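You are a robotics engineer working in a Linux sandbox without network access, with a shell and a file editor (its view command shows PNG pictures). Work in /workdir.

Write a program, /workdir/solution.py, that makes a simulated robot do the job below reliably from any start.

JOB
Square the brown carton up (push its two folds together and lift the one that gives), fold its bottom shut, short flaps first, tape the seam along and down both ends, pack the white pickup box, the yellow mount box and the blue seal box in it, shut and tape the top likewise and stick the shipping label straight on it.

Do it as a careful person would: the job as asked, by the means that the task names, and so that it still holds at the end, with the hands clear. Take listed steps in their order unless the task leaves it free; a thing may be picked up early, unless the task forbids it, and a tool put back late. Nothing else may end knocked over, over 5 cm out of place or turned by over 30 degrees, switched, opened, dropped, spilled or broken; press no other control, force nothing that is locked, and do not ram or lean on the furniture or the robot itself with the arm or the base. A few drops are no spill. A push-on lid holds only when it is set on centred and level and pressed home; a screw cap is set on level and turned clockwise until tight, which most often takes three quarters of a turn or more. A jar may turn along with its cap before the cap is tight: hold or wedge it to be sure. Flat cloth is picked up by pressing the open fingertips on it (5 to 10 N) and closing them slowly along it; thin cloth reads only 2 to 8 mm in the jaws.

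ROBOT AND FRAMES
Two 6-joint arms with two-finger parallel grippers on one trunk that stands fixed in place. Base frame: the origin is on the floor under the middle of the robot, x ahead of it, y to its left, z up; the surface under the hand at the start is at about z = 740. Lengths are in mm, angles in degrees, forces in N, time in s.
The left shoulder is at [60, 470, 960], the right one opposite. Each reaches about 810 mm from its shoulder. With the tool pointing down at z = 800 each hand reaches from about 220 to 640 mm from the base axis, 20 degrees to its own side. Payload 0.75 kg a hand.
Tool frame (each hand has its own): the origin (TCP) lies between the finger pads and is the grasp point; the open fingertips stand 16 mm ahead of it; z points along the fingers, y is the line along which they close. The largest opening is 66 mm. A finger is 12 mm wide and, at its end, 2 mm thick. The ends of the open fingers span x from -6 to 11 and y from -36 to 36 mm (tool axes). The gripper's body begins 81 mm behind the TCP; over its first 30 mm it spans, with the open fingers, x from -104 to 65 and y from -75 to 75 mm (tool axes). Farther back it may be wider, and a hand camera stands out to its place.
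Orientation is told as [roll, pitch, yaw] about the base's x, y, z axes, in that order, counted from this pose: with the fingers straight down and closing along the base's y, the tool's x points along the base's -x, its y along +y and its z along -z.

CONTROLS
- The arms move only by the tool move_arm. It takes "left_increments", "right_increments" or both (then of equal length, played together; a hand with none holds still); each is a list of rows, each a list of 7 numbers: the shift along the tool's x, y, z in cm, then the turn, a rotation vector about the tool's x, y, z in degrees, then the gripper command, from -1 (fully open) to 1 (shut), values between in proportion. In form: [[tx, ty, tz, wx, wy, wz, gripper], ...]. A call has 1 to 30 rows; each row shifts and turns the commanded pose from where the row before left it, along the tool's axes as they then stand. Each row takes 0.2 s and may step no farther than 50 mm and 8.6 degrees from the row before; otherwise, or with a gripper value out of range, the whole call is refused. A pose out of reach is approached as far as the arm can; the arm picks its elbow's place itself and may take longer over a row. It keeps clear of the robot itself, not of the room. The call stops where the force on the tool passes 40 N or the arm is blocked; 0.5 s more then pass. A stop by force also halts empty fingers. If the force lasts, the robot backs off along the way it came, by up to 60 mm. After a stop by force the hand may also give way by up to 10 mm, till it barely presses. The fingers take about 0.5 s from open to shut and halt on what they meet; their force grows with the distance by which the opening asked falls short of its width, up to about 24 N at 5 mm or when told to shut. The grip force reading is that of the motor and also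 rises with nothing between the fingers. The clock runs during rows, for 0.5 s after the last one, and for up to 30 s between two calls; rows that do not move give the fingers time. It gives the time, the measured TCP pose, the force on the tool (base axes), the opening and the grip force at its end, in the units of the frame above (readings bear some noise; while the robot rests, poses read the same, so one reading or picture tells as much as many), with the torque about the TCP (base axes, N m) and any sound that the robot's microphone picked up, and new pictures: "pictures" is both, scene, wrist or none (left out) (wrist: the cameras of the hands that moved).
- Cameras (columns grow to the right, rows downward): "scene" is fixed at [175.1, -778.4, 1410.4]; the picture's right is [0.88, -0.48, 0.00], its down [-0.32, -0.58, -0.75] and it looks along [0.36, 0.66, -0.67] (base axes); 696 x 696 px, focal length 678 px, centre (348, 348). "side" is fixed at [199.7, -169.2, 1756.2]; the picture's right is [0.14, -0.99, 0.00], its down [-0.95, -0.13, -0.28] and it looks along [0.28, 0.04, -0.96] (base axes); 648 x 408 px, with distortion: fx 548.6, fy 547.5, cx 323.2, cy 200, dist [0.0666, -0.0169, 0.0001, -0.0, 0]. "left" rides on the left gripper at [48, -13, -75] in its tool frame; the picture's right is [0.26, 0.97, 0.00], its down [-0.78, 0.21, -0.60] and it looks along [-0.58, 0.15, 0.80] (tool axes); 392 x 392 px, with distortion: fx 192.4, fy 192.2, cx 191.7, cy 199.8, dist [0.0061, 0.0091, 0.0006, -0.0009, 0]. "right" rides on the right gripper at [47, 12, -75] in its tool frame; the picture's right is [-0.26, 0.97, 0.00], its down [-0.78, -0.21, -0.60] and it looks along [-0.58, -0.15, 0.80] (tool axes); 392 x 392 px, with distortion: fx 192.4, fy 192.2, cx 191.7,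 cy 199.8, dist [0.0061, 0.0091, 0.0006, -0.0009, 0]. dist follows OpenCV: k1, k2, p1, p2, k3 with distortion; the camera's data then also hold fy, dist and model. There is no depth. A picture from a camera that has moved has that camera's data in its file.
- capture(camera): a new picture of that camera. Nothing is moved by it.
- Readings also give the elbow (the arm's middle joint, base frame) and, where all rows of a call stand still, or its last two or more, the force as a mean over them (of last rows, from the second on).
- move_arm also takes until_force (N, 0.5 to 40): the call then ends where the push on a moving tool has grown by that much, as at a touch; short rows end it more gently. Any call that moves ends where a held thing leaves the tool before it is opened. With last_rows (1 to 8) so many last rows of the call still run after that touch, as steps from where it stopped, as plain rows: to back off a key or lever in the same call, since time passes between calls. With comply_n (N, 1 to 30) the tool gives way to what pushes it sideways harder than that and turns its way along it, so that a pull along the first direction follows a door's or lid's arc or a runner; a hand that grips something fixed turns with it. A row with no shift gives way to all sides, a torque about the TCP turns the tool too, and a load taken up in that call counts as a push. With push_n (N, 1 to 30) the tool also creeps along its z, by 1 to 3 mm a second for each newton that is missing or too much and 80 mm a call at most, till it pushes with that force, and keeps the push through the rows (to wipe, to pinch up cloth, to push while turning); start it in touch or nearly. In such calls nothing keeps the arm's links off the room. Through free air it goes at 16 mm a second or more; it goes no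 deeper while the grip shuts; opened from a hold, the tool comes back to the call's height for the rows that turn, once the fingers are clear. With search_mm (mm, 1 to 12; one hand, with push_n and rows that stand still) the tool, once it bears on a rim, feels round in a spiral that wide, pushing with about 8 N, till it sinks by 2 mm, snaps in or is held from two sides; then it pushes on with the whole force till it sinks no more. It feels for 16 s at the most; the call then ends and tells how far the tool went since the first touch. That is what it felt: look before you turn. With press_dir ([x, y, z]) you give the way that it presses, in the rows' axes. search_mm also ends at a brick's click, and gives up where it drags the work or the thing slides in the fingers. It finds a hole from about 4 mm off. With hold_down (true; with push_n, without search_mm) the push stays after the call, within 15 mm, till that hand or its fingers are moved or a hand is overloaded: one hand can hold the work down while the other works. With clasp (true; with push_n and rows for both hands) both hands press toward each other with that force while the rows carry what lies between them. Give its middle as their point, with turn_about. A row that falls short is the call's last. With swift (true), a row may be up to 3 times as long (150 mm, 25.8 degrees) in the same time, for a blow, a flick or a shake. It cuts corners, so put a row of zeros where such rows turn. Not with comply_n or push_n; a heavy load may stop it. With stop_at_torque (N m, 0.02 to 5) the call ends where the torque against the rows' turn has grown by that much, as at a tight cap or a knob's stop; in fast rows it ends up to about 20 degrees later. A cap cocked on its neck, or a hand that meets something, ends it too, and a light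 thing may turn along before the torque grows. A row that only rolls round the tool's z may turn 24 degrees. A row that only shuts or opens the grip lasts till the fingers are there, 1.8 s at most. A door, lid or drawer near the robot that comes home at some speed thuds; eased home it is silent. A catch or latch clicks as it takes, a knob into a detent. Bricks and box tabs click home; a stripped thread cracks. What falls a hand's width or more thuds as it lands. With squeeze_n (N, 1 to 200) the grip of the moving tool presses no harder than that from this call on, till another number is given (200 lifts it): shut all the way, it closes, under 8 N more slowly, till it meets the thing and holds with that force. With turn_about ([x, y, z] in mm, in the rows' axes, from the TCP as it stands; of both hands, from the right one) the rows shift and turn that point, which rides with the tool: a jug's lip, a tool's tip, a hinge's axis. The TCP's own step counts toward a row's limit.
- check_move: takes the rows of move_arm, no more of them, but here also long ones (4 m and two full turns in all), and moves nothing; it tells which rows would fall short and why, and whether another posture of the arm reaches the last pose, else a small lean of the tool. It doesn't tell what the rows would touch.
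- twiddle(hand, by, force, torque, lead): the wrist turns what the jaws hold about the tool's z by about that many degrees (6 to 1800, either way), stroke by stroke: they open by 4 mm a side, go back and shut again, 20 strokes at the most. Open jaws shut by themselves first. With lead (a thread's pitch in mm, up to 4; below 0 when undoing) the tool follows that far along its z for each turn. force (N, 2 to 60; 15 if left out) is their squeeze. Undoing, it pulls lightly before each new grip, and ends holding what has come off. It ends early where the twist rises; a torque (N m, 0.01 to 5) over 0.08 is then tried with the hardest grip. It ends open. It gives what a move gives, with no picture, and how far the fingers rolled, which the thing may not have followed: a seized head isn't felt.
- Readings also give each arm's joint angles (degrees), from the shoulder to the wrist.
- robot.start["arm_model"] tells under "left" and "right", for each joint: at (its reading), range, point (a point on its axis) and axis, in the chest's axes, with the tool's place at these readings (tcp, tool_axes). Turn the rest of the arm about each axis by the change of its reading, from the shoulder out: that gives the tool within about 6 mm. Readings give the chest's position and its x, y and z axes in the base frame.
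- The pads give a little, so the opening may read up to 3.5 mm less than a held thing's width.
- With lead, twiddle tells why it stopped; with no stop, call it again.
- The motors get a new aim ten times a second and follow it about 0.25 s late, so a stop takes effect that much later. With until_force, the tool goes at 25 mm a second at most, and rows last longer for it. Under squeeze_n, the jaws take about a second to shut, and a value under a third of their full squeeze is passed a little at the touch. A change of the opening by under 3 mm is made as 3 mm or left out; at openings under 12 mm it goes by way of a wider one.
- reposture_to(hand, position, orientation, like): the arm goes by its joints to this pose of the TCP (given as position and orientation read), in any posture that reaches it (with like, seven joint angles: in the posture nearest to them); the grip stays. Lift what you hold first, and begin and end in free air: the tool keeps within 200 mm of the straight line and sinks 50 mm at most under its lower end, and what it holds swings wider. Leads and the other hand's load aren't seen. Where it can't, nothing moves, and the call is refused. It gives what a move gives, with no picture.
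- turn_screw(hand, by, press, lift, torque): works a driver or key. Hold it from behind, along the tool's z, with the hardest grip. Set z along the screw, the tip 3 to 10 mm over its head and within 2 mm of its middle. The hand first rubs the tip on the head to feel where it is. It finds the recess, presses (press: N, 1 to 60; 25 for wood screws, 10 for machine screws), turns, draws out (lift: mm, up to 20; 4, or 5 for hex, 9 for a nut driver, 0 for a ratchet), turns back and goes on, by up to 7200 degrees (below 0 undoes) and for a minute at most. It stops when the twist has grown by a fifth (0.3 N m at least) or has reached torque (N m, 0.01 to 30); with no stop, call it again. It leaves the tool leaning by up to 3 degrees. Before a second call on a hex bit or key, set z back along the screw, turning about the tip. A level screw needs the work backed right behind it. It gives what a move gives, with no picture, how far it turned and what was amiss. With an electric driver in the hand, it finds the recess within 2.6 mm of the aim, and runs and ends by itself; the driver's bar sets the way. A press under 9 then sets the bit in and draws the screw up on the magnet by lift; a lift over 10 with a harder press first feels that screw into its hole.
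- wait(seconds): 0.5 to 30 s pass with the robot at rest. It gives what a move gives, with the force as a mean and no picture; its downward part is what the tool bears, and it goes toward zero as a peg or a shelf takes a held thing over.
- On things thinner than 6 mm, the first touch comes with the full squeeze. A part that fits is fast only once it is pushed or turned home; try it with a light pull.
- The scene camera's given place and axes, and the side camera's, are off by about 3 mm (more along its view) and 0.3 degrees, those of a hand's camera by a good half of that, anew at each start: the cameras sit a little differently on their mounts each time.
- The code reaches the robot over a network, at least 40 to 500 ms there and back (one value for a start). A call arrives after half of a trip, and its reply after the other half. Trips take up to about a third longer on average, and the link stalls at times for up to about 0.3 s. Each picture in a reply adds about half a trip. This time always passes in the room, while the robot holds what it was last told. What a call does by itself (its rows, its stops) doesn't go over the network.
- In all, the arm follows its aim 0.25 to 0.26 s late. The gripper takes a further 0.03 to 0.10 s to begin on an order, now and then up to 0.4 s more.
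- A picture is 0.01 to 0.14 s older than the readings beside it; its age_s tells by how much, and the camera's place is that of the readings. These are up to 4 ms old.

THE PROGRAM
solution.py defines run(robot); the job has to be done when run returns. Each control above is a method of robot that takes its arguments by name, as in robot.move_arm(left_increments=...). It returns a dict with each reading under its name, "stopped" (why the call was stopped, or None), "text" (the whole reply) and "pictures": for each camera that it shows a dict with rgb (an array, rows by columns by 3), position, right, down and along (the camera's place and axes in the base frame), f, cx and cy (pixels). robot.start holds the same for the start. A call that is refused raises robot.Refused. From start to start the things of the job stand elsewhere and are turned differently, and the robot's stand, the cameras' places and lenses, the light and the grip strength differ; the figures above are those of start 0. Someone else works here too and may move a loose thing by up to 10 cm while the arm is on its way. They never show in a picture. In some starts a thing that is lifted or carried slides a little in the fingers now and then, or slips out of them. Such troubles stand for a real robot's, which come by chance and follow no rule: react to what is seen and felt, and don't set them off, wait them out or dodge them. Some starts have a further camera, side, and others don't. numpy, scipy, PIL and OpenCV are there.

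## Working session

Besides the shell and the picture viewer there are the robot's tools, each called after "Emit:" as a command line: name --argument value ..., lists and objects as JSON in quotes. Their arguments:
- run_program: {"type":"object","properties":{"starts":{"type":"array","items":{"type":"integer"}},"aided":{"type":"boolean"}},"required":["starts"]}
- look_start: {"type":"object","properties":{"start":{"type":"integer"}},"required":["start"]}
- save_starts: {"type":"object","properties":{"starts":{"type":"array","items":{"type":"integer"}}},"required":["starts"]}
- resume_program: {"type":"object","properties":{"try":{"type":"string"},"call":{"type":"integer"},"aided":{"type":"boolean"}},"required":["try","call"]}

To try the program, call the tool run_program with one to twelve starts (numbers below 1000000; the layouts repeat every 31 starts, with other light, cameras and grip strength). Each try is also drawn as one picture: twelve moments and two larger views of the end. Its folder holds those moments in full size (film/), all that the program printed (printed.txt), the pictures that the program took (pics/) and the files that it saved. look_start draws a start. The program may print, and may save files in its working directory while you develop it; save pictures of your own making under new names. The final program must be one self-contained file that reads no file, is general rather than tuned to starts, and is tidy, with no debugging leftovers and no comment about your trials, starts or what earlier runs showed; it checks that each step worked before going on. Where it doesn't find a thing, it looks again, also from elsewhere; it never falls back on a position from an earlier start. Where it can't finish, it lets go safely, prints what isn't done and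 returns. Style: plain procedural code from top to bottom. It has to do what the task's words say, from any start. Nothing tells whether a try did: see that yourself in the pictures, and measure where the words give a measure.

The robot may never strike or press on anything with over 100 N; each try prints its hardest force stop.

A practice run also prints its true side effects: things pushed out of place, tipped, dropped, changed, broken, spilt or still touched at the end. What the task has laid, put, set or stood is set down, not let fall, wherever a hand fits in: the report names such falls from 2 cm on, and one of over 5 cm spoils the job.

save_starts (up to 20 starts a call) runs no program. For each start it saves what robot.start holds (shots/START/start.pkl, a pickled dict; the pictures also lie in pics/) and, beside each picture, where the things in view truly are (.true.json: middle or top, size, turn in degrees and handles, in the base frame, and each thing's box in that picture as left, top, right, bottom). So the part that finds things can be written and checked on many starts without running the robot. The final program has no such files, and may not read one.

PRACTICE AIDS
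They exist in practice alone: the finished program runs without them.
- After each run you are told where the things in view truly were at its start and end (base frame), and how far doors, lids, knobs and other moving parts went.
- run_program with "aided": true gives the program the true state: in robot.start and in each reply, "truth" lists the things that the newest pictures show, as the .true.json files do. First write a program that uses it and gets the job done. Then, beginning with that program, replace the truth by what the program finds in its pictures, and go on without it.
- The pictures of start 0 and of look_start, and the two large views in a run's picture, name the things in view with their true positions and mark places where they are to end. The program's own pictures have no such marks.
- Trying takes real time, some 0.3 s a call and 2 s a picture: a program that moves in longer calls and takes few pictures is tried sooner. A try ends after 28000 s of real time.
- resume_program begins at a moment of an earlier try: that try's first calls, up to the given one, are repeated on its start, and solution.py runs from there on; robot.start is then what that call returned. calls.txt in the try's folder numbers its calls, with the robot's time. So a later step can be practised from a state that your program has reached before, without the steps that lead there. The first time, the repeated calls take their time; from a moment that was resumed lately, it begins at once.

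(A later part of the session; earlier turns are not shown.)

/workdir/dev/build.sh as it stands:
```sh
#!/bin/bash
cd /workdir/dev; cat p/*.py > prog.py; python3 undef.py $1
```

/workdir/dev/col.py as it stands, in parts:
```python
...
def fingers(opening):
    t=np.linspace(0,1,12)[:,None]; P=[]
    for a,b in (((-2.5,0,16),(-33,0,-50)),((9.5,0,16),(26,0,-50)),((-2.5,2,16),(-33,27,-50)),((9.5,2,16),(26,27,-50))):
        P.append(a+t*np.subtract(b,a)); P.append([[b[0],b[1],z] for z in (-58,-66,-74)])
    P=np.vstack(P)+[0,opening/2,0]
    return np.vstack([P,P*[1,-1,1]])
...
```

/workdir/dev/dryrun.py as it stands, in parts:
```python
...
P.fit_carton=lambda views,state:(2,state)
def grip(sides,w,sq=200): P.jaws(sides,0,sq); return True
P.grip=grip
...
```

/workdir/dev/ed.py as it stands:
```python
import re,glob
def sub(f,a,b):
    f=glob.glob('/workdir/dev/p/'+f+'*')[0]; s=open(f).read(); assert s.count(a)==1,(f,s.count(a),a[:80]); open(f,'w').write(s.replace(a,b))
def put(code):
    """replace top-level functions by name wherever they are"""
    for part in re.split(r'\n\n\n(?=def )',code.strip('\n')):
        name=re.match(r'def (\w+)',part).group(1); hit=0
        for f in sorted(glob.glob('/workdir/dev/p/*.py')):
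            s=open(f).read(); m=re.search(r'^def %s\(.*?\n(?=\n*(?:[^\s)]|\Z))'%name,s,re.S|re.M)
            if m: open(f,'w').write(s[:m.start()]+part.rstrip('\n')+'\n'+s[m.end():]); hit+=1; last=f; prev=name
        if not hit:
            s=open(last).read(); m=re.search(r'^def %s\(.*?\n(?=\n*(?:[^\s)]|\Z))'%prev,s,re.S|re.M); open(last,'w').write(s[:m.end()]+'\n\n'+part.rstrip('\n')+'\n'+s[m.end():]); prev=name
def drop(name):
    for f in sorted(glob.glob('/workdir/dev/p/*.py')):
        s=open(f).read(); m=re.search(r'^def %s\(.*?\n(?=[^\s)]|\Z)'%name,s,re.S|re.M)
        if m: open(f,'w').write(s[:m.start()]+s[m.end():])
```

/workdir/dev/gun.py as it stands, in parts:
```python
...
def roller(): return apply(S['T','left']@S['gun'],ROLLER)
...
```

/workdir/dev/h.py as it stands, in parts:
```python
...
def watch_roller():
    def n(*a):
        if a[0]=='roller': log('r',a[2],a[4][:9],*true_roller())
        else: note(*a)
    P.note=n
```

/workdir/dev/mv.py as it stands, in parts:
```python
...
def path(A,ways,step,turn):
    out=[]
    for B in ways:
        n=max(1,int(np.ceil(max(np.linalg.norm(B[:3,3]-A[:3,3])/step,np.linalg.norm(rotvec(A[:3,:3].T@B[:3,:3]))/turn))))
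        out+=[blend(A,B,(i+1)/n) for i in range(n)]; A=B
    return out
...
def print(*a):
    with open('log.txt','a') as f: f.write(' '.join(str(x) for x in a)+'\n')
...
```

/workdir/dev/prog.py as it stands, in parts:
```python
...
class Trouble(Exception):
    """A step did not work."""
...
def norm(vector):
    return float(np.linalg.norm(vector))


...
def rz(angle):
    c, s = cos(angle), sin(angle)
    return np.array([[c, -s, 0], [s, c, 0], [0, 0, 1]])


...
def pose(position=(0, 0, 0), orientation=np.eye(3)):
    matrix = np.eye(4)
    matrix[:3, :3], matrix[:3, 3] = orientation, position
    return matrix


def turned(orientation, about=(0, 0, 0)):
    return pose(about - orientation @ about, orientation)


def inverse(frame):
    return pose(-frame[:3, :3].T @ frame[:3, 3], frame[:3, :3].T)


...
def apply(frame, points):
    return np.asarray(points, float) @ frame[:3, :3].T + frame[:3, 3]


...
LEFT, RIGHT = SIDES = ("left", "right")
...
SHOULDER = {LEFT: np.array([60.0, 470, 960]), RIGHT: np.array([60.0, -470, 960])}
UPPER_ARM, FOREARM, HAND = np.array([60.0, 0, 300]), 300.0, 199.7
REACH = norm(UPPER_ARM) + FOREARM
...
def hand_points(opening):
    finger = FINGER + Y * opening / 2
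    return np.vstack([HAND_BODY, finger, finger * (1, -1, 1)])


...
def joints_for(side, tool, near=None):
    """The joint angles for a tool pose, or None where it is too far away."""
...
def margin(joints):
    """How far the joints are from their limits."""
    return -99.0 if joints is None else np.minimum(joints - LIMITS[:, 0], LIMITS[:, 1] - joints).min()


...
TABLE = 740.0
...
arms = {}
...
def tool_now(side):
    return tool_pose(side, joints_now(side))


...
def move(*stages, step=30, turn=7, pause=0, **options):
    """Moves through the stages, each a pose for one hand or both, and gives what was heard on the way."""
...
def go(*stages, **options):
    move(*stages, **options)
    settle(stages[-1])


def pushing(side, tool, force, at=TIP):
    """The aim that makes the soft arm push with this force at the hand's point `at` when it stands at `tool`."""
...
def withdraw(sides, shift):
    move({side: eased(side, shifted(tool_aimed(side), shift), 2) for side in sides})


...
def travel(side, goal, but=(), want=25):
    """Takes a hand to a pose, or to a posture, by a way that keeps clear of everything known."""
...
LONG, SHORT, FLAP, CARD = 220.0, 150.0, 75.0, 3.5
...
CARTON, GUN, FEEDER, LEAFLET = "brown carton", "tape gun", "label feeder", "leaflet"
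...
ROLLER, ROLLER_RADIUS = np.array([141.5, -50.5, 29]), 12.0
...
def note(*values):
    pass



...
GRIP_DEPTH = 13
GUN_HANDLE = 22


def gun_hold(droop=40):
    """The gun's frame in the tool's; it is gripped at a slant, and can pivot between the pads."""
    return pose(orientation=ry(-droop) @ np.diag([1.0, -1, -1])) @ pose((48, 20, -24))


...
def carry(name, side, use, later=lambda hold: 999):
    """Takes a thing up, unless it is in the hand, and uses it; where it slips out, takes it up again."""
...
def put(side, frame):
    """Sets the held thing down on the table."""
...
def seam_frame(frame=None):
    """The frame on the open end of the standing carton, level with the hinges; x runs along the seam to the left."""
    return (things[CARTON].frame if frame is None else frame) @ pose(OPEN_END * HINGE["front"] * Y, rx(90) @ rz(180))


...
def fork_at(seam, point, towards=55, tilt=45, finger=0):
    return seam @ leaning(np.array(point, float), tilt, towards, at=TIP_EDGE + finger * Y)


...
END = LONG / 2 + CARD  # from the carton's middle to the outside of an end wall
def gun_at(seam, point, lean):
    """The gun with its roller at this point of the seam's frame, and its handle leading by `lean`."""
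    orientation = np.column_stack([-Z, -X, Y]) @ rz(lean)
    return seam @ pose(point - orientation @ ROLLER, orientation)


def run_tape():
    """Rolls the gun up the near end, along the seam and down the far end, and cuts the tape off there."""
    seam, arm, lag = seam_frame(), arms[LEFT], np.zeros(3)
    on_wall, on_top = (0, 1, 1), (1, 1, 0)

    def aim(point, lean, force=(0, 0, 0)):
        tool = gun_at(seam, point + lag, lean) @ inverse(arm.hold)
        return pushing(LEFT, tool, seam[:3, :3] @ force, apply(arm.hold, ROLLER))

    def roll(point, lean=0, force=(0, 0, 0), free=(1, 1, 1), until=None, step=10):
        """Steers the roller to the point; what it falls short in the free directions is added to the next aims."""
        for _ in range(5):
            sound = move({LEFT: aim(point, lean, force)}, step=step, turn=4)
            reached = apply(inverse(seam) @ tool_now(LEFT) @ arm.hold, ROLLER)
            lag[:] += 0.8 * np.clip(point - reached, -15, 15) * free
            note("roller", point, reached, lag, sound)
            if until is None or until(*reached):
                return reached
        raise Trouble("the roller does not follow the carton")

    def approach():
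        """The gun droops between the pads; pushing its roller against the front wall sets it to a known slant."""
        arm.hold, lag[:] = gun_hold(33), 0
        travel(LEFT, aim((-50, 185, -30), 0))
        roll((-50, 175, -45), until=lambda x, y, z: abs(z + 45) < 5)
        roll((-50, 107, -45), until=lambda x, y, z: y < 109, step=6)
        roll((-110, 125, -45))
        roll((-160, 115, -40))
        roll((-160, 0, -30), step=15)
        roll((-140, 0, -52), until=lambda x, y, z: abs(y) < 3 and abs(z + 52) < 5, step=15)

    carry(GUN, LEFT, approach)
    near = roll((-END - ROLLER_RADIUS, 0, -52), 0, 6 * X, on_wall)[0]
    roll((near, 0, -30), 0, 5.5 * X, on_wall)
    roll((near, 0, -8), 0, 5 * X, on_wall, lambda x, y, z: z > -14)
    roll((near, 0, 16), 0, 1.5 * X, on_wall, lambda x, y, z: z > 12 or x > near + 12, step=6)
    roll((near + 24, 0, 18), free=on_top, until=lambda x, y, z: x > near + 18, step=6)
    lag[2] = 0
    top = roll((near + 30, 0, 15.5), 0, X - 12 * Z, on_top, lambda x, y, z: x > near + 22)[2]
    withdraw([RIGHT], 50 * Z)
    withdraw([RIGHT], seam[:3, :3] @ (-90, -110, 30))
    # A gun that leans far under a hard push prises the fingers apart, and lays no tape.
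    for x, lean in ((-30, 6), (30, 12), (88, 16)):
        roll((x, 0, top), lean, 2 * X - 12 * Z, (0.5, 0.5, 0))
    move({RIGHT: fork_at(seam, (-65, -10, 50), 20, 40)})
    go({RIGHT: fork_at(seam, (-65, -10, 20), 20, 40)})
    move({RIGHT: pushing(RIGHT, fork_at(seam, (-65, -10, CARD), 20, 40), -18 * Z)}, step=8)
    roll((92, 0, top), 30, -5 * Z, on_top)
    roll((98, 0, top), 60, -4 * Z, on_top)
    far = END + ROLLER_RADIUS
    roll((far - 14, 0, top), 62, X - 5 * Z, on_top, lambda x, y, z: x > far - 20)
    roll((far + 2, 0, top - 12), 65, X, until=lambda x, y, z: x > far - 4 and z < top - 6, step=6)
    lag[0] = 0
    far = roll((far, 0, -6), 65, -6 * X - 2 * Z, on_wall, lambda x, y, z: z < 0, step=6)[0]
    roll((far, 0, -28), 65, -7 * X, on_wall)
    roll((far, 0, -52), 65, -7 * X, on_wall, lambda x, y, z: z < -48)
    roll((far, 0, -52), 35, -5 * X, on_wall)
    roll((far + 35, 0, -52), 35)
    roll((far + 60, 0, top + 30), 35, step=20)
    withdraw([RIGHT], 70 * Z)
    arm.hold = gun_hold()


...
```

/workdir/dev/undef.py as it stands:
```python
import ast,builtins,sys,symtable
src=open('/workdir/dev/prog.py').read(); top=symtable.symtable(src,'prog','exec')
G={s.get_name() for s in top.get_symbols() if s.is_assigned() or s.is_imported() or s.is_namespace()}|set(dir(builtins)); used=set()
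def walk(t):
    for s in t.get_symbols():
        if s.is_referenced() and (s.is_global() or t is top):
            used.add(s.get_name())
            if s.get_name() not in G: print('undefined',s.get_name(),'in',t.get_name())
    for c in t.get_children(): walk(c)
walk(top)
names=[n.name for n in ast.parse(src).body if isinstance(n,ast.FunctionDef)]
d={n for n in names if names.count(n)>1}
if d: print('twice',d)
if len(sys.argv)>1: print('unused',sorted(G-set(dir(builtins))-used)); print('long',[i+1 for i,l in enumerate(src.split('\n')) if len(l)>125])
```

```bash
cd /workdir; W=130 dev/l 084 ' r |tape|ERROR|SAY' 50 | cut -d' ' -f3-; python3 dev/tapef.py 084 | awk '{printf "%s %s %s %s | ", $6,$7,$8,$9}'
```

```text
>> run_tape
r [-51 175 -45]  TRUE [-46 117 -38] l-2 tilt 108 o21.8 K [-3 8]
r [-50 112 -45]  TRUE [-45 116 -44] l-2 tilt 87 o21.8 K [-3 7]
r [-50 106 -45]  TRUE [-44 118 -42] l-2 tilt 86 o21.8 K [-3 6]
r [-107 124 -44]  TRUE [-102 135 -42] l-2 tilt 85 o21.8 K [-3 6]
r [-158 113 -39]  TRUE [-151 125 -37] l-3 tilt 86 o21.8 K [-3 6]
r [-160 2 -27]  TRUE [-157 14 -24] l-2 tilt 86 o21.8 K [-3 6]
r [-143 -1 -62]  TRUE [-139 10 -59] l-2 tilt 85 o21.8 K [-3 6]
r [-140 2 -58]  TRUE [-136 13 -54] l-3 tilt 85 o21.8 K [-3 6]
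r [-141 -0 -49]  TRUE [-136 11 -46] l-3 tilt 85 o21.8 K [-3 6]
r [-112 -6 -50]  TRUE [-125 5 -52] l1 tilt 85 o22.8 K [-3 6]
r [-102 -1 -32] rip TRUE [-124 11 -34] l4 tilt 85 o23.5 K [-3 6]
r [-101 0 -11]  TRUE [-126 11 -15] l5 tilt 85 o23.7 K [-3 6]
r [-107 3 15]  TRUE [-116 11 13] l1 tilt 86 o22.6 K [-3 6]
r [-88 1 21]  TRUE [-86 3 19] l-2 tilt 89 o21.8 K [-3 6]
r [-89 -3 18] snap, rip TRUE [-82 -1 16] l-3 tilt 89 o21.8 K [-3 6]
r [-16 -1 18] rip, rip TRUE [-10 -0 16] l2 tilt 89 o21.8 K [-3 3]
r [40 -1 18] rip, rip TRUE [45 2 15] l7 tilt 89 o21.8 K [-3 3]
r [92 2 18] rip TRUE [94 3 15] l12 tilt 89 o21.8 K [-3 3]
r [93 1 18]  TRUE [92 5 14] l27 tilt 89 o21.8 K [-3 5]
r [87 3 16]  TRUE [84 4 10] l58 tilt 89 o21.8 K [-3 5]
r [115 0 14] rip TRUE [109 0 11] l60 tilt 90 o21.8 K [-3 5]
r [131 -1 5]  TRUE [128 -1 -0] l62 tilt 90 o21.8 K [-3 6]
r [117 -0 -7] rip TRUE [128 4 -31] l56 tilt 90 o23.3 K [-3 6]
r [106 -1 -18] rip TRUE [129 10 -55] l52 tilt 91 o25.0 K [-3 6]
r [105 -1 -50]  TRUE [128 12 -85] l52 tilt 91 o25.0 K [-3 6]
r [117 -5 -50]  TRUE [155 15 -69] l23 tilt 88 o25.0 K [-3 6]
r [151 7 -62]  TRUE [178 15 -77] l24 tilt 89 o23.9 K [-3 6]
r [173 0 44] snap TRUE [199 6 29] l25 tilt 89 o23.7 K [-3 6]
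>> tape_is_whole
tape 7 55 56 56 59 60 57 59 60 61 67 66 70 68 68 71 70 66 71 70 72 2 23 52 50 63 62 60 62
    |     | F[5 1 -2] o22.8 | F[6 4 -2] o23.5 | F[4 2 -1] o23.7 | F[2 3 -1] o22.6 | F[1 2 -1] o21.8 | F[1 -2 -16] o21.8 | F[2 3 -14] o21.8 | F[2 6 -10] o21.8 | F[2 5 -9] o21.8 | F[-1 5 -3] o21.8 | F[1 2 -3] o21.8 | F[1 0 -4] o21.8 | F[-0 1 0] o21.8 | F[-4 1 -1] o23.3 | F[-5 -2 -1] o25.0 | F[-5 0 -1] o25.0 | F[-7 4 -7] o25.0 | F[-1 5 -1] o23.9 | F[0 3 1] o23.7 | 
```

```bash
cd /workdir/dev; cat > /tmp/e.py <<'E'
from ed import *
put('''
def run_tape():
    """Rolls the gun up the near end, along the seam and down the far end, and cuts the tape off there.

    A push across the gun twists its handle between the pads, which shows as a wider opening of the fingers.
    So the gun stays nearly upright along the seam, and leans only for the far end.
    """
    seam, arm, lag, sounds = seam_frame(), arms[LEFT], np.zeros(3), []
    on_wall, on_top = (0, 1, 1), (1, 1, 0)

    def aim(point, lean, force=(0, 0, 0)):
        tool = gun_at(seam, point + lag, lean) @ inverse(arm.hold)
        return pushing(LEFT, tool, seam[:3, :3] @ force, apply(arm.hold, ROLLER))

    def roll(point, lean=0, force=(0, 0, 0), free=(1, 1, 1), until=None, step=10):
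        """Steers the roller to the point; what it falls short in the free directions is added to the next aims."""
        for _ in range(5):
            sounds.append(move({LEFT: aim(point, lean, force)}, step=step, turn=4))
            twist = 4.4 * (arm.opening - arm.width) * np.sign(force[0])
            reached = apply(inverse(seam) @ tool_now(LEFT) @ arm.hold @ turned(rz(twist), GUN_GRIP), ROLLER)
            lag[:] += 0.8 * np.clip(point - reached, -15, 15) * free
            note("roller", point, reached, lag, sounds[-1])
            if until is None or until(*reached):
                return reached
        raise Trouble("the roller does not follow the carton")

    def approach():
        """The gun droops between the pads; pushing its roller against the front wall sets it to a known slant."""
        arm.hold, lag[:] = gun_hold(39), 0
        travel(LEFT, aim((-50, 180, -30), 0))
        roll((-50, 165, -45), until=lambda x, y, z: abs(z + 45) < 5)
        roll((-50, 109, -45), until=lambda x, y, z: y < 111, step=6)
        roll((-110, 125, -45))
        roll((-165, 115, -40))
        roll((-165, 0, -30), 6, step=15)
        arm.width = arm.opening
        roll((-142, 0, -52), 6, until=lambda x, y, z: abs(y) < 3 and abs(z + 52) < 5, step=15)

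    carry(GUN, LEFT, approach)
    near, unheard = roll((-END - ROLLER_RADIUS, 0, -52), 6, 4.5 * X, on_wall)[0], {-30, -8}
    for push in (5.5, 7, 8.5):
        for z, more in ((-30, 0), (-8, 0.8)):
            roll((near, 0, z), 6, (push + more) * X, on_wall, lambda x, y, reached: reached > z - 7)
            unheard -= {z} if "rip" in sounds[-1] else set()
        if not unheard or push > 8:
            break
        roll((near, 0, -52), 6, 4 * X, on_wall)
    roll((near, 0, 16), 3, 1.5 * X, on_wall, lambda x, y, z: z > 12 or x > near + 12, step=6)
    roll((near + 22, 0, 18), free=on_top, until=lambda x, y, z: x > near + 17, step=6)
    lag[2] = 0
    top = roll((near + 28, 0, 15.5), 0, X - 12 * Z, on_top, lambda x, y, z: x > near + 20)[2]
    withdraw([RIGHT], 50 * Z)
    withdraw([RIGHT], seam[:3, :3] @ (-90, -110, 30))
    for x, lean in ((-30, 6), (30, 12), (84, 16)):
        roll((x, 0, top), lean, 2 * X - 12 * Z, (0.5, 0.5, 0))
    move({RIGHT: fork_at(seam, (-65, -10, 50), 20, 40)})
    go({RIGHT: fork_at(seam, (-65, -10, 20), 20, 40)})
    move({RIGHT: pushing(RIGHT, fork_at(seam, (-65, -10, CARD), 20, 40), -18 * Z)}, step=8)
    roll((92, 0, top), 30, -5 * Z, (0.5, 1, 0))
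    roll((96, 0, top), 62, -4 * Z, (0.5, 1, 0))
    far = END + ROLLER_RADIUS
    roll((far - 14, 0, top), 66, X - 5 * Z, on_top, lambda x, y, z: x > far - 20)
    roll((far + 2, 0, top - 12), 70, X, until=lambda x, y, z: x > far - 4 and z < top - 6, step=6)
    lag[0] = 0
    far = roll((far, 0, -6), 70, -5 * X - 2 * Z, on_wall, lambda x, y, z: z < 0, step=6)[0]
    roll((far, 0, -28), 70, -6 * X, on_wall)
    roll((far, 0, -52), 70, -7 * X, on_wall, lambda x, y, z: z < -48)
    roll((far + 12, 0, -52), 60, -X, on_wall)
    roll((far + 40, 0, -45), 40, free=on_wall)
    roll((far + 60, 0, top + 30), 35, step=20)
    withdraw([RIGHT], 70 * Z)
    arm.hold = gun_hold()
''')
sub('4_','''@ pose((48, 20, -24))''','''@ pose(-GUN_GRIP)''')
sub('4_','''GUN_HANDLE = 22
''','''GUN_HANDLE, GUN_GRIP = 22, np.array([-48.0, -20, 24])
''')
E
PYTHONPATH=. python3 /tmp/e.py; ./build.sh; sed -i 's/^def grip(sides,w,sq=200): P.jaws(sides,0,sq); return True/def grip(sides,w,sq=200): P.jaws(sides,0,sq); return True/' dryrun.py; python3 dryrun.py 7; python3 dryrun.py 0; python3 - <<'E'
import sys; sys.path.insert(0,'/workdir/dev')
import numpy as np, prog as P
from prog import *
# reach margins for the taping poses
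for spot in ((378,3),(413,29),(370,-8)):
  for top in (TABLE+101,TABLE+176):
    seam=pose((*spot,top),rz(45)); 
    for droop in (33,39,44):
        out=[]
        for p,l in (((-165,115,-40),0),((-165,0,-30),6),((-125+50,0,-52),6),((-125,0,-52),6),((-100,0,15),0),((95,0,-10),16),((96,0,15),62),((128,0,3),70),((125,0,-52),70),((165,0,-45),40),((185,0,45),35)):
            T=gun_at(seam,np.array(p,float),l)@inverse(gun_hold(droop)); w=norm(apply(T,-HAND*Z)-SHOULDER[LEFT]); q=joints_for(LEFT,T)
            out.append('%.0f/%.0f/%.0f'%(REACH-w,margin(q),apply(T,hand_points(22))[:,2].min()-TABLE))
        if spot[0]==378: print(spot,top,droop,*out)
E
```

```text
(378, 3) 841.0 33 174/54/234 106/43/245 155/49/223 133/45/223 108/49/289 178/59/261 142/39/176 116/29/134 116/22/79 144/42/189 116/49/293
(378, 3) 841.0 39 160/54/233 92/42/244 140/49/222 119/45/222 92/47/288 159/57/261 122/36/180 97/26/137 98/20/82 126/40/196 96/47/297
(378, 3) 841.0 44 148/53/233 80/41/243 127/48/221 106/44/221 77/45/288 143/56/261 106/34/183 80/23/140 81/18/85 110/38/199 79/44/297
(378, 3) 916.0 33 144/59/309 79/46/320 129/54/298 108/50/298 75/50/364 143/62/336 126/45/251 108/36/209 117/31/154 125/48/264 82/51/368
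(378, 3) 916.0 39 128/58/308 63/44/319 112/53/297 92/48/297 57/47/363 124/60/336 106/42/255 88/33/212 97/28/157 105/45/271 62/48/372
(378, 3) 916.0 44 115/57/308 49/42/318 97/51/296 78/47/296 42/44/363 107/58/336 89/39/258 71/30/215 80/26/160 89/43/274 45/44/372Traceback (most recent call last):
  File "/workdir/dev/dryrun.py", line 78, in <module>
    for n in sys.argv[1:]: dry(int(n),verbose=len(sys.argv)<3)
                           ~~~^^^^^^^^^^^^^^^^^^^^^^^^^^^^^^^^
  File "/workdir/dev/dryrun.py", line 68, in dry
    for what,step in P.STEPS: r.what=what; step()
                                           ~~~~^^
  File "/workdir/dev/prog.py", line 1869, in shut_and_tape
    run_tape()
    ~~~~~~~~^^
  File "/workdir/dev/prog.py", line 1798, in run_tape
    carry(GUN, LEFT, approach)
    ~~~~~^^^^^^^^^^^^^^^^^^^^^
  File "/workdir/dev/prog.py", line 1195, in carry
    return use()
  File "/workdir/dev/prog.py", line 1790, in approach
    roll((-50, 165, -45), until=lambda x, y, z: abs(z + 45) < 5)
    ~~~~^^^^^^^^^^^^^^^^^^^^^^^^^^^^^^^^^^^^^^^^^^^^^^^^^^^^^^^^
  File "/workdir/dev/prog.py", line 1778, in roll
    twist = 4.4 * (arm.opening - arm.width) * np.sign(force[0])
                                 ^^^^^^^^^
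AttributeError: 'types.SimpleNamespace' object has no attribute 'width'
Traceback (most recent call last):
  File "/workdir/dev/dryrun.py", line 78, in <module>
    for n in sys.argv[1:]: dry(int(n),verbose=len(sys.argv)<3)
                           ~~~^^^^^^^^^^^^^^^^^^^^^^^^^^^^^^^^
  File "/workdir/dev/dryrun.py", line 68, in dry
    for what,step in P.STEPS: r.what=what; step()
                                           ~~~~^^
  File "/workdir/dev/prog.py", line 1869, in shut_and_tape
    run_tape()
    ~~~~~~~~^^
  File "/workdir/dev/prog.py", line 1798, in run_tape
    carry(GUN, LEFT, approach)
    ~~~~~^^^^^^^^^^^^^^^^^^^^^
  File "/workdir/dev/prog.py", line 1195, in carry
    return use()
  File "/workdir/dev/prog.py", line 1790, in approach
    roll((-50, 165, -45), until=lambda x, y, z: abs(z + 45) < 5)
    ~~~~^^^^^^^^^^^^^^^^^^^^^^^^^^^^^^^^^^^^^^^^^^^^^^^^^^^^^^^^
  File "/workdir/dev/prog.py", line 1778, in roll
    twist = 4.4 * (arm.opening - arm.width) * np.sign(force[0])
                                 ^^^^^^^^^
AttributeError: 'types.SimpleNamespace' object has no attribute 'width'
```

```bash
cd /workdir/dev; cat > /tmp/e.py <<'E'
from ed import *
sub('7_','''            twist = 4.4 * (arm.opening - arm.width) * np.sign(force[0])
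''','''            openings.append(arm.opening)
            twist = 4.4 * (arm.opening - min(openings)) * np.sign(force[0])
''')
sub('7_','''        arm.width = arm.opening
''','')
sub('7_','lag, sounds = seam_frame(), arms[LEFT], np.zeros(3), []','lag, sounds, openings = seam_frame(), arms[LEFT], np.zeros(3), [], []')
E
PYTHONPATH=. python3 /tmp/e.py; ./build.sh; python3 dryrun.py 7; python3 dryrun.py 0
```

```text
7 FAIL shut and tape its top [('shut_and_tape', 1869), ('run_tape', 1798), ('carry', 1195), ('approach', 1790)] the left hand has no r{'stand': -1} 283 [378.   3.] [460.   0. -90.] [405.  15. -90.] 25
    travel left 3 [ 64. -17. 141.  58.  -0. -48.]
0 ok sim 1560 cpu 18 328 [413.  29.] [ 520. -142.  -75.] [428. -75. -90.] 0 30 0 3.404228562547356
    travel right 3 [ 54.   1. 115. -75.  -0. 121.]
    travel left 3 [ 43. -11. 128. -36.  -0.  89.]
    stand_up right 5 [ 43.  56.  17.  15. 121.  48.]
    swing right 3 [  30.   67.   32.   33.   91. -107.]
    pack right 0 [ 51.  70.  24.  11.  95. -39.]
    let_go right 0 [ 51.  70.  24.  11.  95. -39.]
```

Emit:
resume_program --try "082_start7" --call 362 --aided true

```text
start 7: the program ran to its end; ended at 731 s after 25 calls; force stops 0; side effects: pack carton back bottom is still touched; pack carton front bottom is still touched; pack gun is still touched; picture: runs/085_start7/film.png
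truly, at the start (base frame, mm): white pickup box middle [398.0, -383.0, 757.0], turned 113.0 degrees; brown carton inside top [415.0, 75.0, 818.0], turned -90.0 degrees; yellow mount box middle [371.0, 434.0, 760.0], turned 31.0 degrees; blue seal box middle [345.0, 225.0, 755.0], turned -74.0 degrees; shipping label middle [490.0, -300.0, 815.0], turned -90.0 degrees; brown carton back bottom flap middle [371.0, -75.0, 751.0], turned to 0.0 degrees (shut 90.0, open 0.0); brown carton right bottom flap middle [375.0, -110.0, 744.0], turned to -0.0 degrees (shut 90.0, open 0.0); brown carton back wall middle [460.0, -75.0, 751.0], turned to 178.0 degrees (shut 90.0, open 0.0); brown carton right wall middle [460.0, -110.0, 744.0], turned to 2.0 degrees (shut 90.0, open 0.0); brown carton left bottom flap middle [375.0, 110.0, 748.0], turned to 0.0 degrees (shut 90.0, open 0.0); brown carton left wall middle [460.0, 110.0, 748.0], turned to 2.0 degrees (shut 90.0, open 0.0); brown carton front bottom flap middle [371.0, 75.0, 742.0], turned to 0.0 degrees (shut 90.0, open 0.0); brown carton back top flap middle [549.0, -75.0, 751.0], turned to 0.0 degrees (shut 90.0, open 0.0); brown carton right top flap middle [545.0, -110.0, 744.0], turned to -0.0 degrees (shut 90.0, open 0.0); brown carton left top flap middle [545.0, 110.0, 748.0], turned to 0.0 degrees (shut 90.0, open 0.0); red tape gun middle [524.0, 381.0, 769.0], turned -80.0 degrees
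truly, at the end (base frame, mm): brown carton middle [318.0, 59.0, 866.0], turned -134.0 degrees; white pickup box middle [398.0, -383.0, 757.0], turned 113.0 degrees; brown carton inside top [373.0, 6.0, 911.0], turned -134.0 degrees; yellow mount box middle [363.0, 443.0, 760.0], turned 41.0 degrees; blue seal box middle [437.0, 441.0, 755.0], turned -40.0 degrees; shipping label middle [490.0, -300.0, 815.0], turned -90.0 degrees; brown carton left bottom flap middle [422.0, 58.0, 913.0], turned to 90.0 degrees (shut 90.0, open 0.0); brown carton back bottom flap middle [397.0, -25.0, 917.0], turned to 90.3 degrees (shut 90.0, open 0.0); brown carton front bottom flap middle [346.0, 33.0, 916.0], turned to 90.3 degrees (shut 90.0, open 0.0); red tape gun middle [254.0, -126.0, 1004.0], turned -179.0 degrees; brown carton left wall middle [449.0, 84.0, 866.0], turned to 87.7 degrees (shut 90.0, open 0.0); brown carton back wall middle [425.0, -52.0, 866.0], turned to 92.3 degrees (shut 90.0, open 0.0); brown carton right bottom flap middle [321.0, -50.0, 913.0], turned to 90.0 degrees (shut 90.0, open 0.0); brown carton left top flap middle [450.0, 84.0, 781.0], turned to 0.0 degrees (shut 90.0, open 0.0); brown carton right wall middle [294.0, -77.0, 866.0], turned to 87.7 degrees (shut 90.0, open 0.0); brown carton back top flap middle [425.0, -52.0, 778.0], turned to -0.1 degrees (shut 90.0, open 0.0)
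truly, parts that move: brown carton back bottom flap turns from 90 (shut) to 0 (open) degrees: 0 at the start, 0 to 90.3 on the way, 90.3 at the end; brown carton right bottom flap turns from 90 (shut) to 0 (open) degrees: -0 at the start, -0 to 90 on the way, 90 at the end; brown carton back wall turns from 90 (shut) to 0 (open) degrees: 178 at the start, 92.3 to 178 on the way, 92.3 at the end; brown carton right wall turns from 90 (shut) to 0 (open) degrees: 2 at the start, 2 to 87.7 on the way, 87.7 at the end; brown carton left bottom flap turns from 90 (shut) to 0 (open) degrees: 0 at the start, 0 to 90 on the way, 90 at the end; brown carton left wall turns from 90 (shut) to 0 (open) degrees: 2 at the start, 2 to 87.7 on the way, 87.7 at the end; brown carton front bottom flap turns from 90 (shut) to 0 (open) degrees: 0 at the start, 0 to 90.3 on the way, 90.3 at the end; brown carton back top flap turns from 90 (shut) to 0 (open) degrees: 0 at the start, -1.4 to 0 on the way, -0.1 at the end
```

```bash
cd /workdir; cat solution.py; W=150 dev/l 085 ' r |ERROR|SAY|GAVE' 40
```

```text
import sys; sys.path.insert(0,'/workdir/dev')
from h import *
@guard
def run(robot):
    restore(robot,'082_start7',362); watch_roller()
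    P.run_tape(); P.bend(dict.fromkeys(P.SHORT_FLAPS, 90.0)); P.put(P.LEFT,P.arms[P.LEFT].origin); P.measure_carton()
    log(P.tape_is_whole())
== 085_start7
366 711 r [-52 166 -43]  TRUE [-47 117 -39] l-2 tilt 105 o21.8 K [-3 8]
368 714 r [-49 113 -46]  TRUE [-44 115 -46] l-2 tilt 87 o21.8 K [-3 7]
370 716 r [-49 110 -46]  TRUE [-43 118 -45] l-2 tilt 86 o21.8 K [-3 6]
372 718 r [-107 123 -44]  TRUE [-102 132 -43] l-2 tilt 86 o21.8 K [-3 6]
374 720 r [-165 114 -40]  TRUE [-160 123 -38] l-2 tilt 86 o21.8 K [-3 6]
376 723 r [-164 2 -26]  TRUE [-160 11 -25] l4 tilt 86 o21.8 K [-3 6]
378 725 r [-144 -1 -62]  TRUE [-140 8 -61] l4 tilt 85 o21.8 K [-3 6]
380 726 r [-141 3 -58]  TRUE [-137 12 -58] l3 tilt 85 o21.8 K [-3 6]
382 727 r [-143 -2 -46]  TRUE [-137 7 -45] l3 tilt 86 o21.8 K [-3 6]
384 728 r [-144 -3 -49]  TRUE [-137 6 -49] l3 tilt 86 o21.8 K [-3 6]
386 730 r [-141 1 -57]  TRUE [-135 10 -55] l3 tilt 85 o21.8 K [-3 6]
386 730 ERROR [('run', 6), ('run_tape', 1798), ('carry', 1195), ('approach', 1796), ('roll', 1785)] Trouble('the roller does not follow the carton')
```

```bash
cd /workdir; cat dev/p/7_tape.py
```

```text
# ---------------------------------------------------------------- taping

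END = LONG / 2 + CARD  # from the carton's middle to the outside of an end wall


def gun_at(seam, point, lean):
    """The gun with its roller at this point of the seam's frame, and its handle leading by `lean`."""
    orientation = np.column_stack([-Z, -X, Y]) @ rz(lean)
    return seam @ pose(point - orientation @ ROLLER, orientation)


def run_tape():
    """Rolls the gun up the near end, along the seam and down the far end, and cuts the tape off there.

    A push across the gun twists its handle between the pads, which shows as a wider opening of the fingers.
    So the gun stays nearly upright along the seam, and leans only for the far end.
    """
    seam, arm, lag, sounds, openings = seam_frame(), arms[LEFT], np.zeros(3), [], []
    on_wall, on_top = (0, 1, 1), (1, 1, 0)

    def aim(point, lean, force=(0, 0, 0)):
        tool = gun_at(seam, point + lag, lean) @ inverse(arm.hold)
        return pushing(LEFT, tool, seam[:3, :3] @ force, apply(arm.hold, ROLLER))

    def roll(point, lean=0, force=(0, 0, 0), free=(1, 1, 1), until=None, step=10):
        """Steers the roller to the point; what it falls short in the free directions is added to the next aims."""
        for _ in range(5):
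            sounds.append(move({LEFT: aim(point, lean, force)}, step=step, turn=4))
            openings.append(arm.opening)
            twist = 4.4 * (arm.opening - min(openings)) * np.sign(force[0])
            reached = apply(inverse(seam) @ tool_now(LEFT) @ arm.hold @ turned(rz(twist), GUN_GRIP), ROLLER)
            lag[:] += 0.8 * np.clip(point - reached, -15, 15) * free
            note("roller", point, reached, lag, sounds[-1])
            if until is None or until(*reached):
                return reached
        raise Trouble("the roller does not follow the carton")

    def approach():
        """The gun droops between the pads; pushing its roller against the front wall sets it to a known slant."""
        arm.hold, lag[:] = gun_hold(39), 0
        travel(LEFT, aim((-50, 180, -30), 0))
        roll((-50, 165, -45), until=lambda x, y, z: abs(z + 45) < 5)
        roll((-50, 109, -45), until=lambda x, y, z: y < 111, step=6)
        roll((-110, 125, -45))
        roll((-165, 115, -40))
        roll((-165, 0, -30), 6, step=15)
        roll((-142, 0, -52), 6, until=lambda x, y, z: abs(y) < 3 and abs(z + 52) < 5, step=15)

    carry(GUN, LEFT, approach)
    near, unheard = roll((-END - ROLLER_RADIUS, 0, -52), 6, 4.5 * X, on_wall)[0], {-30, -8}
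    for push in (5.5, 7, 8.5):
        for z, more in ((-30, 0), (-8, 0.8)):
            roll((near, 0, z), 6, (push + more) * X, on_wall, lambda x, y, reached: reached > z - 7)
            unheard -= {z} if "rip" in sounds[-1] else set()
        if not unheard or push > 8:
            break
        roll((near, 0, -52), 6, 4 * X, on_wall)
    roll((near, 0, 16), 3, 1.5 * X, on_wall, lambda x, y, z: z > 12 or x > near + 12, step=6)
    roll((near + 22, 0, 18), free=on_top, until=lambda x, y, z: x > near + 17, step=6)
    lag[2] = 0
    top = roll((near + 28, 0, 15.5), 0, X - 12 * Z, on_top, lambda x, y, z: x > near + 20)[2]
    withdraw([RIGHT], 50 * Z)
    withdraw([RIGHT], seam[:3, :3] @ (-90, -110, 30))
    for x, lean in ((-30, 6), (30, 12), (84, 16)):
        roll((x, 0, top), lean, 2 * X - 12 * Z, (0.5, 0.5, 0))
    move({RIGHT: fork_at(seam, (-65, -10, 50), 20, 40)})
    go({RIGHT: fork_at(seam, (-65, -10, 20), 20, 40)})
    move({RIGHT: pushing(RIGHT, fork_at(seam, (-65, -10, CARD), 20, 40), -18 * Z)}, step=8)
    roll((92, 0, top), 30, -5 * Z, (0.5, 1, 0))
    roll((96, 0, top), 62, -4 * Z, (0.5, 1, 0))
    far = END + ROLLER_RADIUS
    roll((far - 14, 0, top), 66, X - 5 * Z, on_top, lambda x, y, z: x > far - 20)
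    roll((far + 2, 0, top - 12), 70, X, until=lambda x, y, z: x > far - 4 and z < top - 6, step=6)
    lag[0] = 0
    far = roll((far, 0, -6), 70, -5 * X - 2 * Z, on_wall, lambda x, y, z: z < 0, step=6)[0]
    roll((far, 0, -28), 70, -6 * X, on_wall)
    roll((far, 0, -52), 70, -7 * X, on_wall, lambda x, y, z: z < -48)
    roll((far + 12, 0, -52), 60, -X, on_wall)
    roll((far + 40, 0, -45), 40, free=on_wall)
    roll((far + 60, 0, top + 30), 35, step=20)
    withdraw([RIGHT], 70 * Z)
    arm.hold = gun_hold()


def tape_is_whole():
    """Looks at the seam from both ends and from above; on both sides of it, tape differs in colour from the card."""
    turn_to(ACROSS)
    seam = seam_frame()
    path = [((x, 0, CARD), Z) for x in range(-100, 101, 10)]
    path += [((end * END, 0, -z), end * X) for end in (-1, 1) for z in (12, 20, 28, 36)]
    points, normals = (np.array(part, float) for part in zip(*path))
    contrast = np.full((2, len(points)), np.nan)
    for side in SIDES:
        end = -SIGN[side]
        for x, tilt in ((END, 50), (END / 3, 15)):
            view = look_at(side, apply(seam, end * x * X), tilt, bearing(-end * seam[:3, 0]), 170, 0)
            camera = camera_of(view)
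            spots = points + np.multiply.outer([(-9, 9), (-44, 44)], Y)[:, :, None]
            pixels, sight = project(view, camera, apply(seam, spots))[0], apply(inverse(seam), camera[:3, 3]) - points
            seen = (sight * normals).sum(1) > 0.25 * np.linalg.norm(sight, axis=1)
            tape, card = np.stack([sample(colour, pixels) for colour in (view.red, view.green, view.blue)], -1)
            seen = seen & ~sample(view.hidden, pixels, 0, 1).any(0)
            contrast = np.fmax(contrast, np.where(seen, np.linalg.norm(tape - card, axis=2), np.nan))
        rest(side)
    note("tape", " ".join(f"{100 * value:.0f}" for value in np.fmin(*contrast)))
    return (contrast < 0.1).any(0).sum() < 2


def shut_and_tape():
    for _ in range(3):
        if not is_shut(OPEN_END):
            if things[CARTON].flaps.get(BACK, 0) < 26:
                fold_short_flaps()
                start_back_flap()
            shut_long_flaps()
        elif tape_is_whole():
            return
        else:
            hold_shut_carton()
        run_tape()
        bend(dict.fromkeys(SHORT_FLAPS, 90.0))
        stand = arms[LEFT].origin
        carry(GUN, LEFT, lambda: put(LEFT, stand))
        measure_carton()
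    if not is_shut(OPEN_END):
        raise Trouble("no tape holds the flaps")
    if not tape_is_whole():
        say("The tape seems to have a gap.")
```

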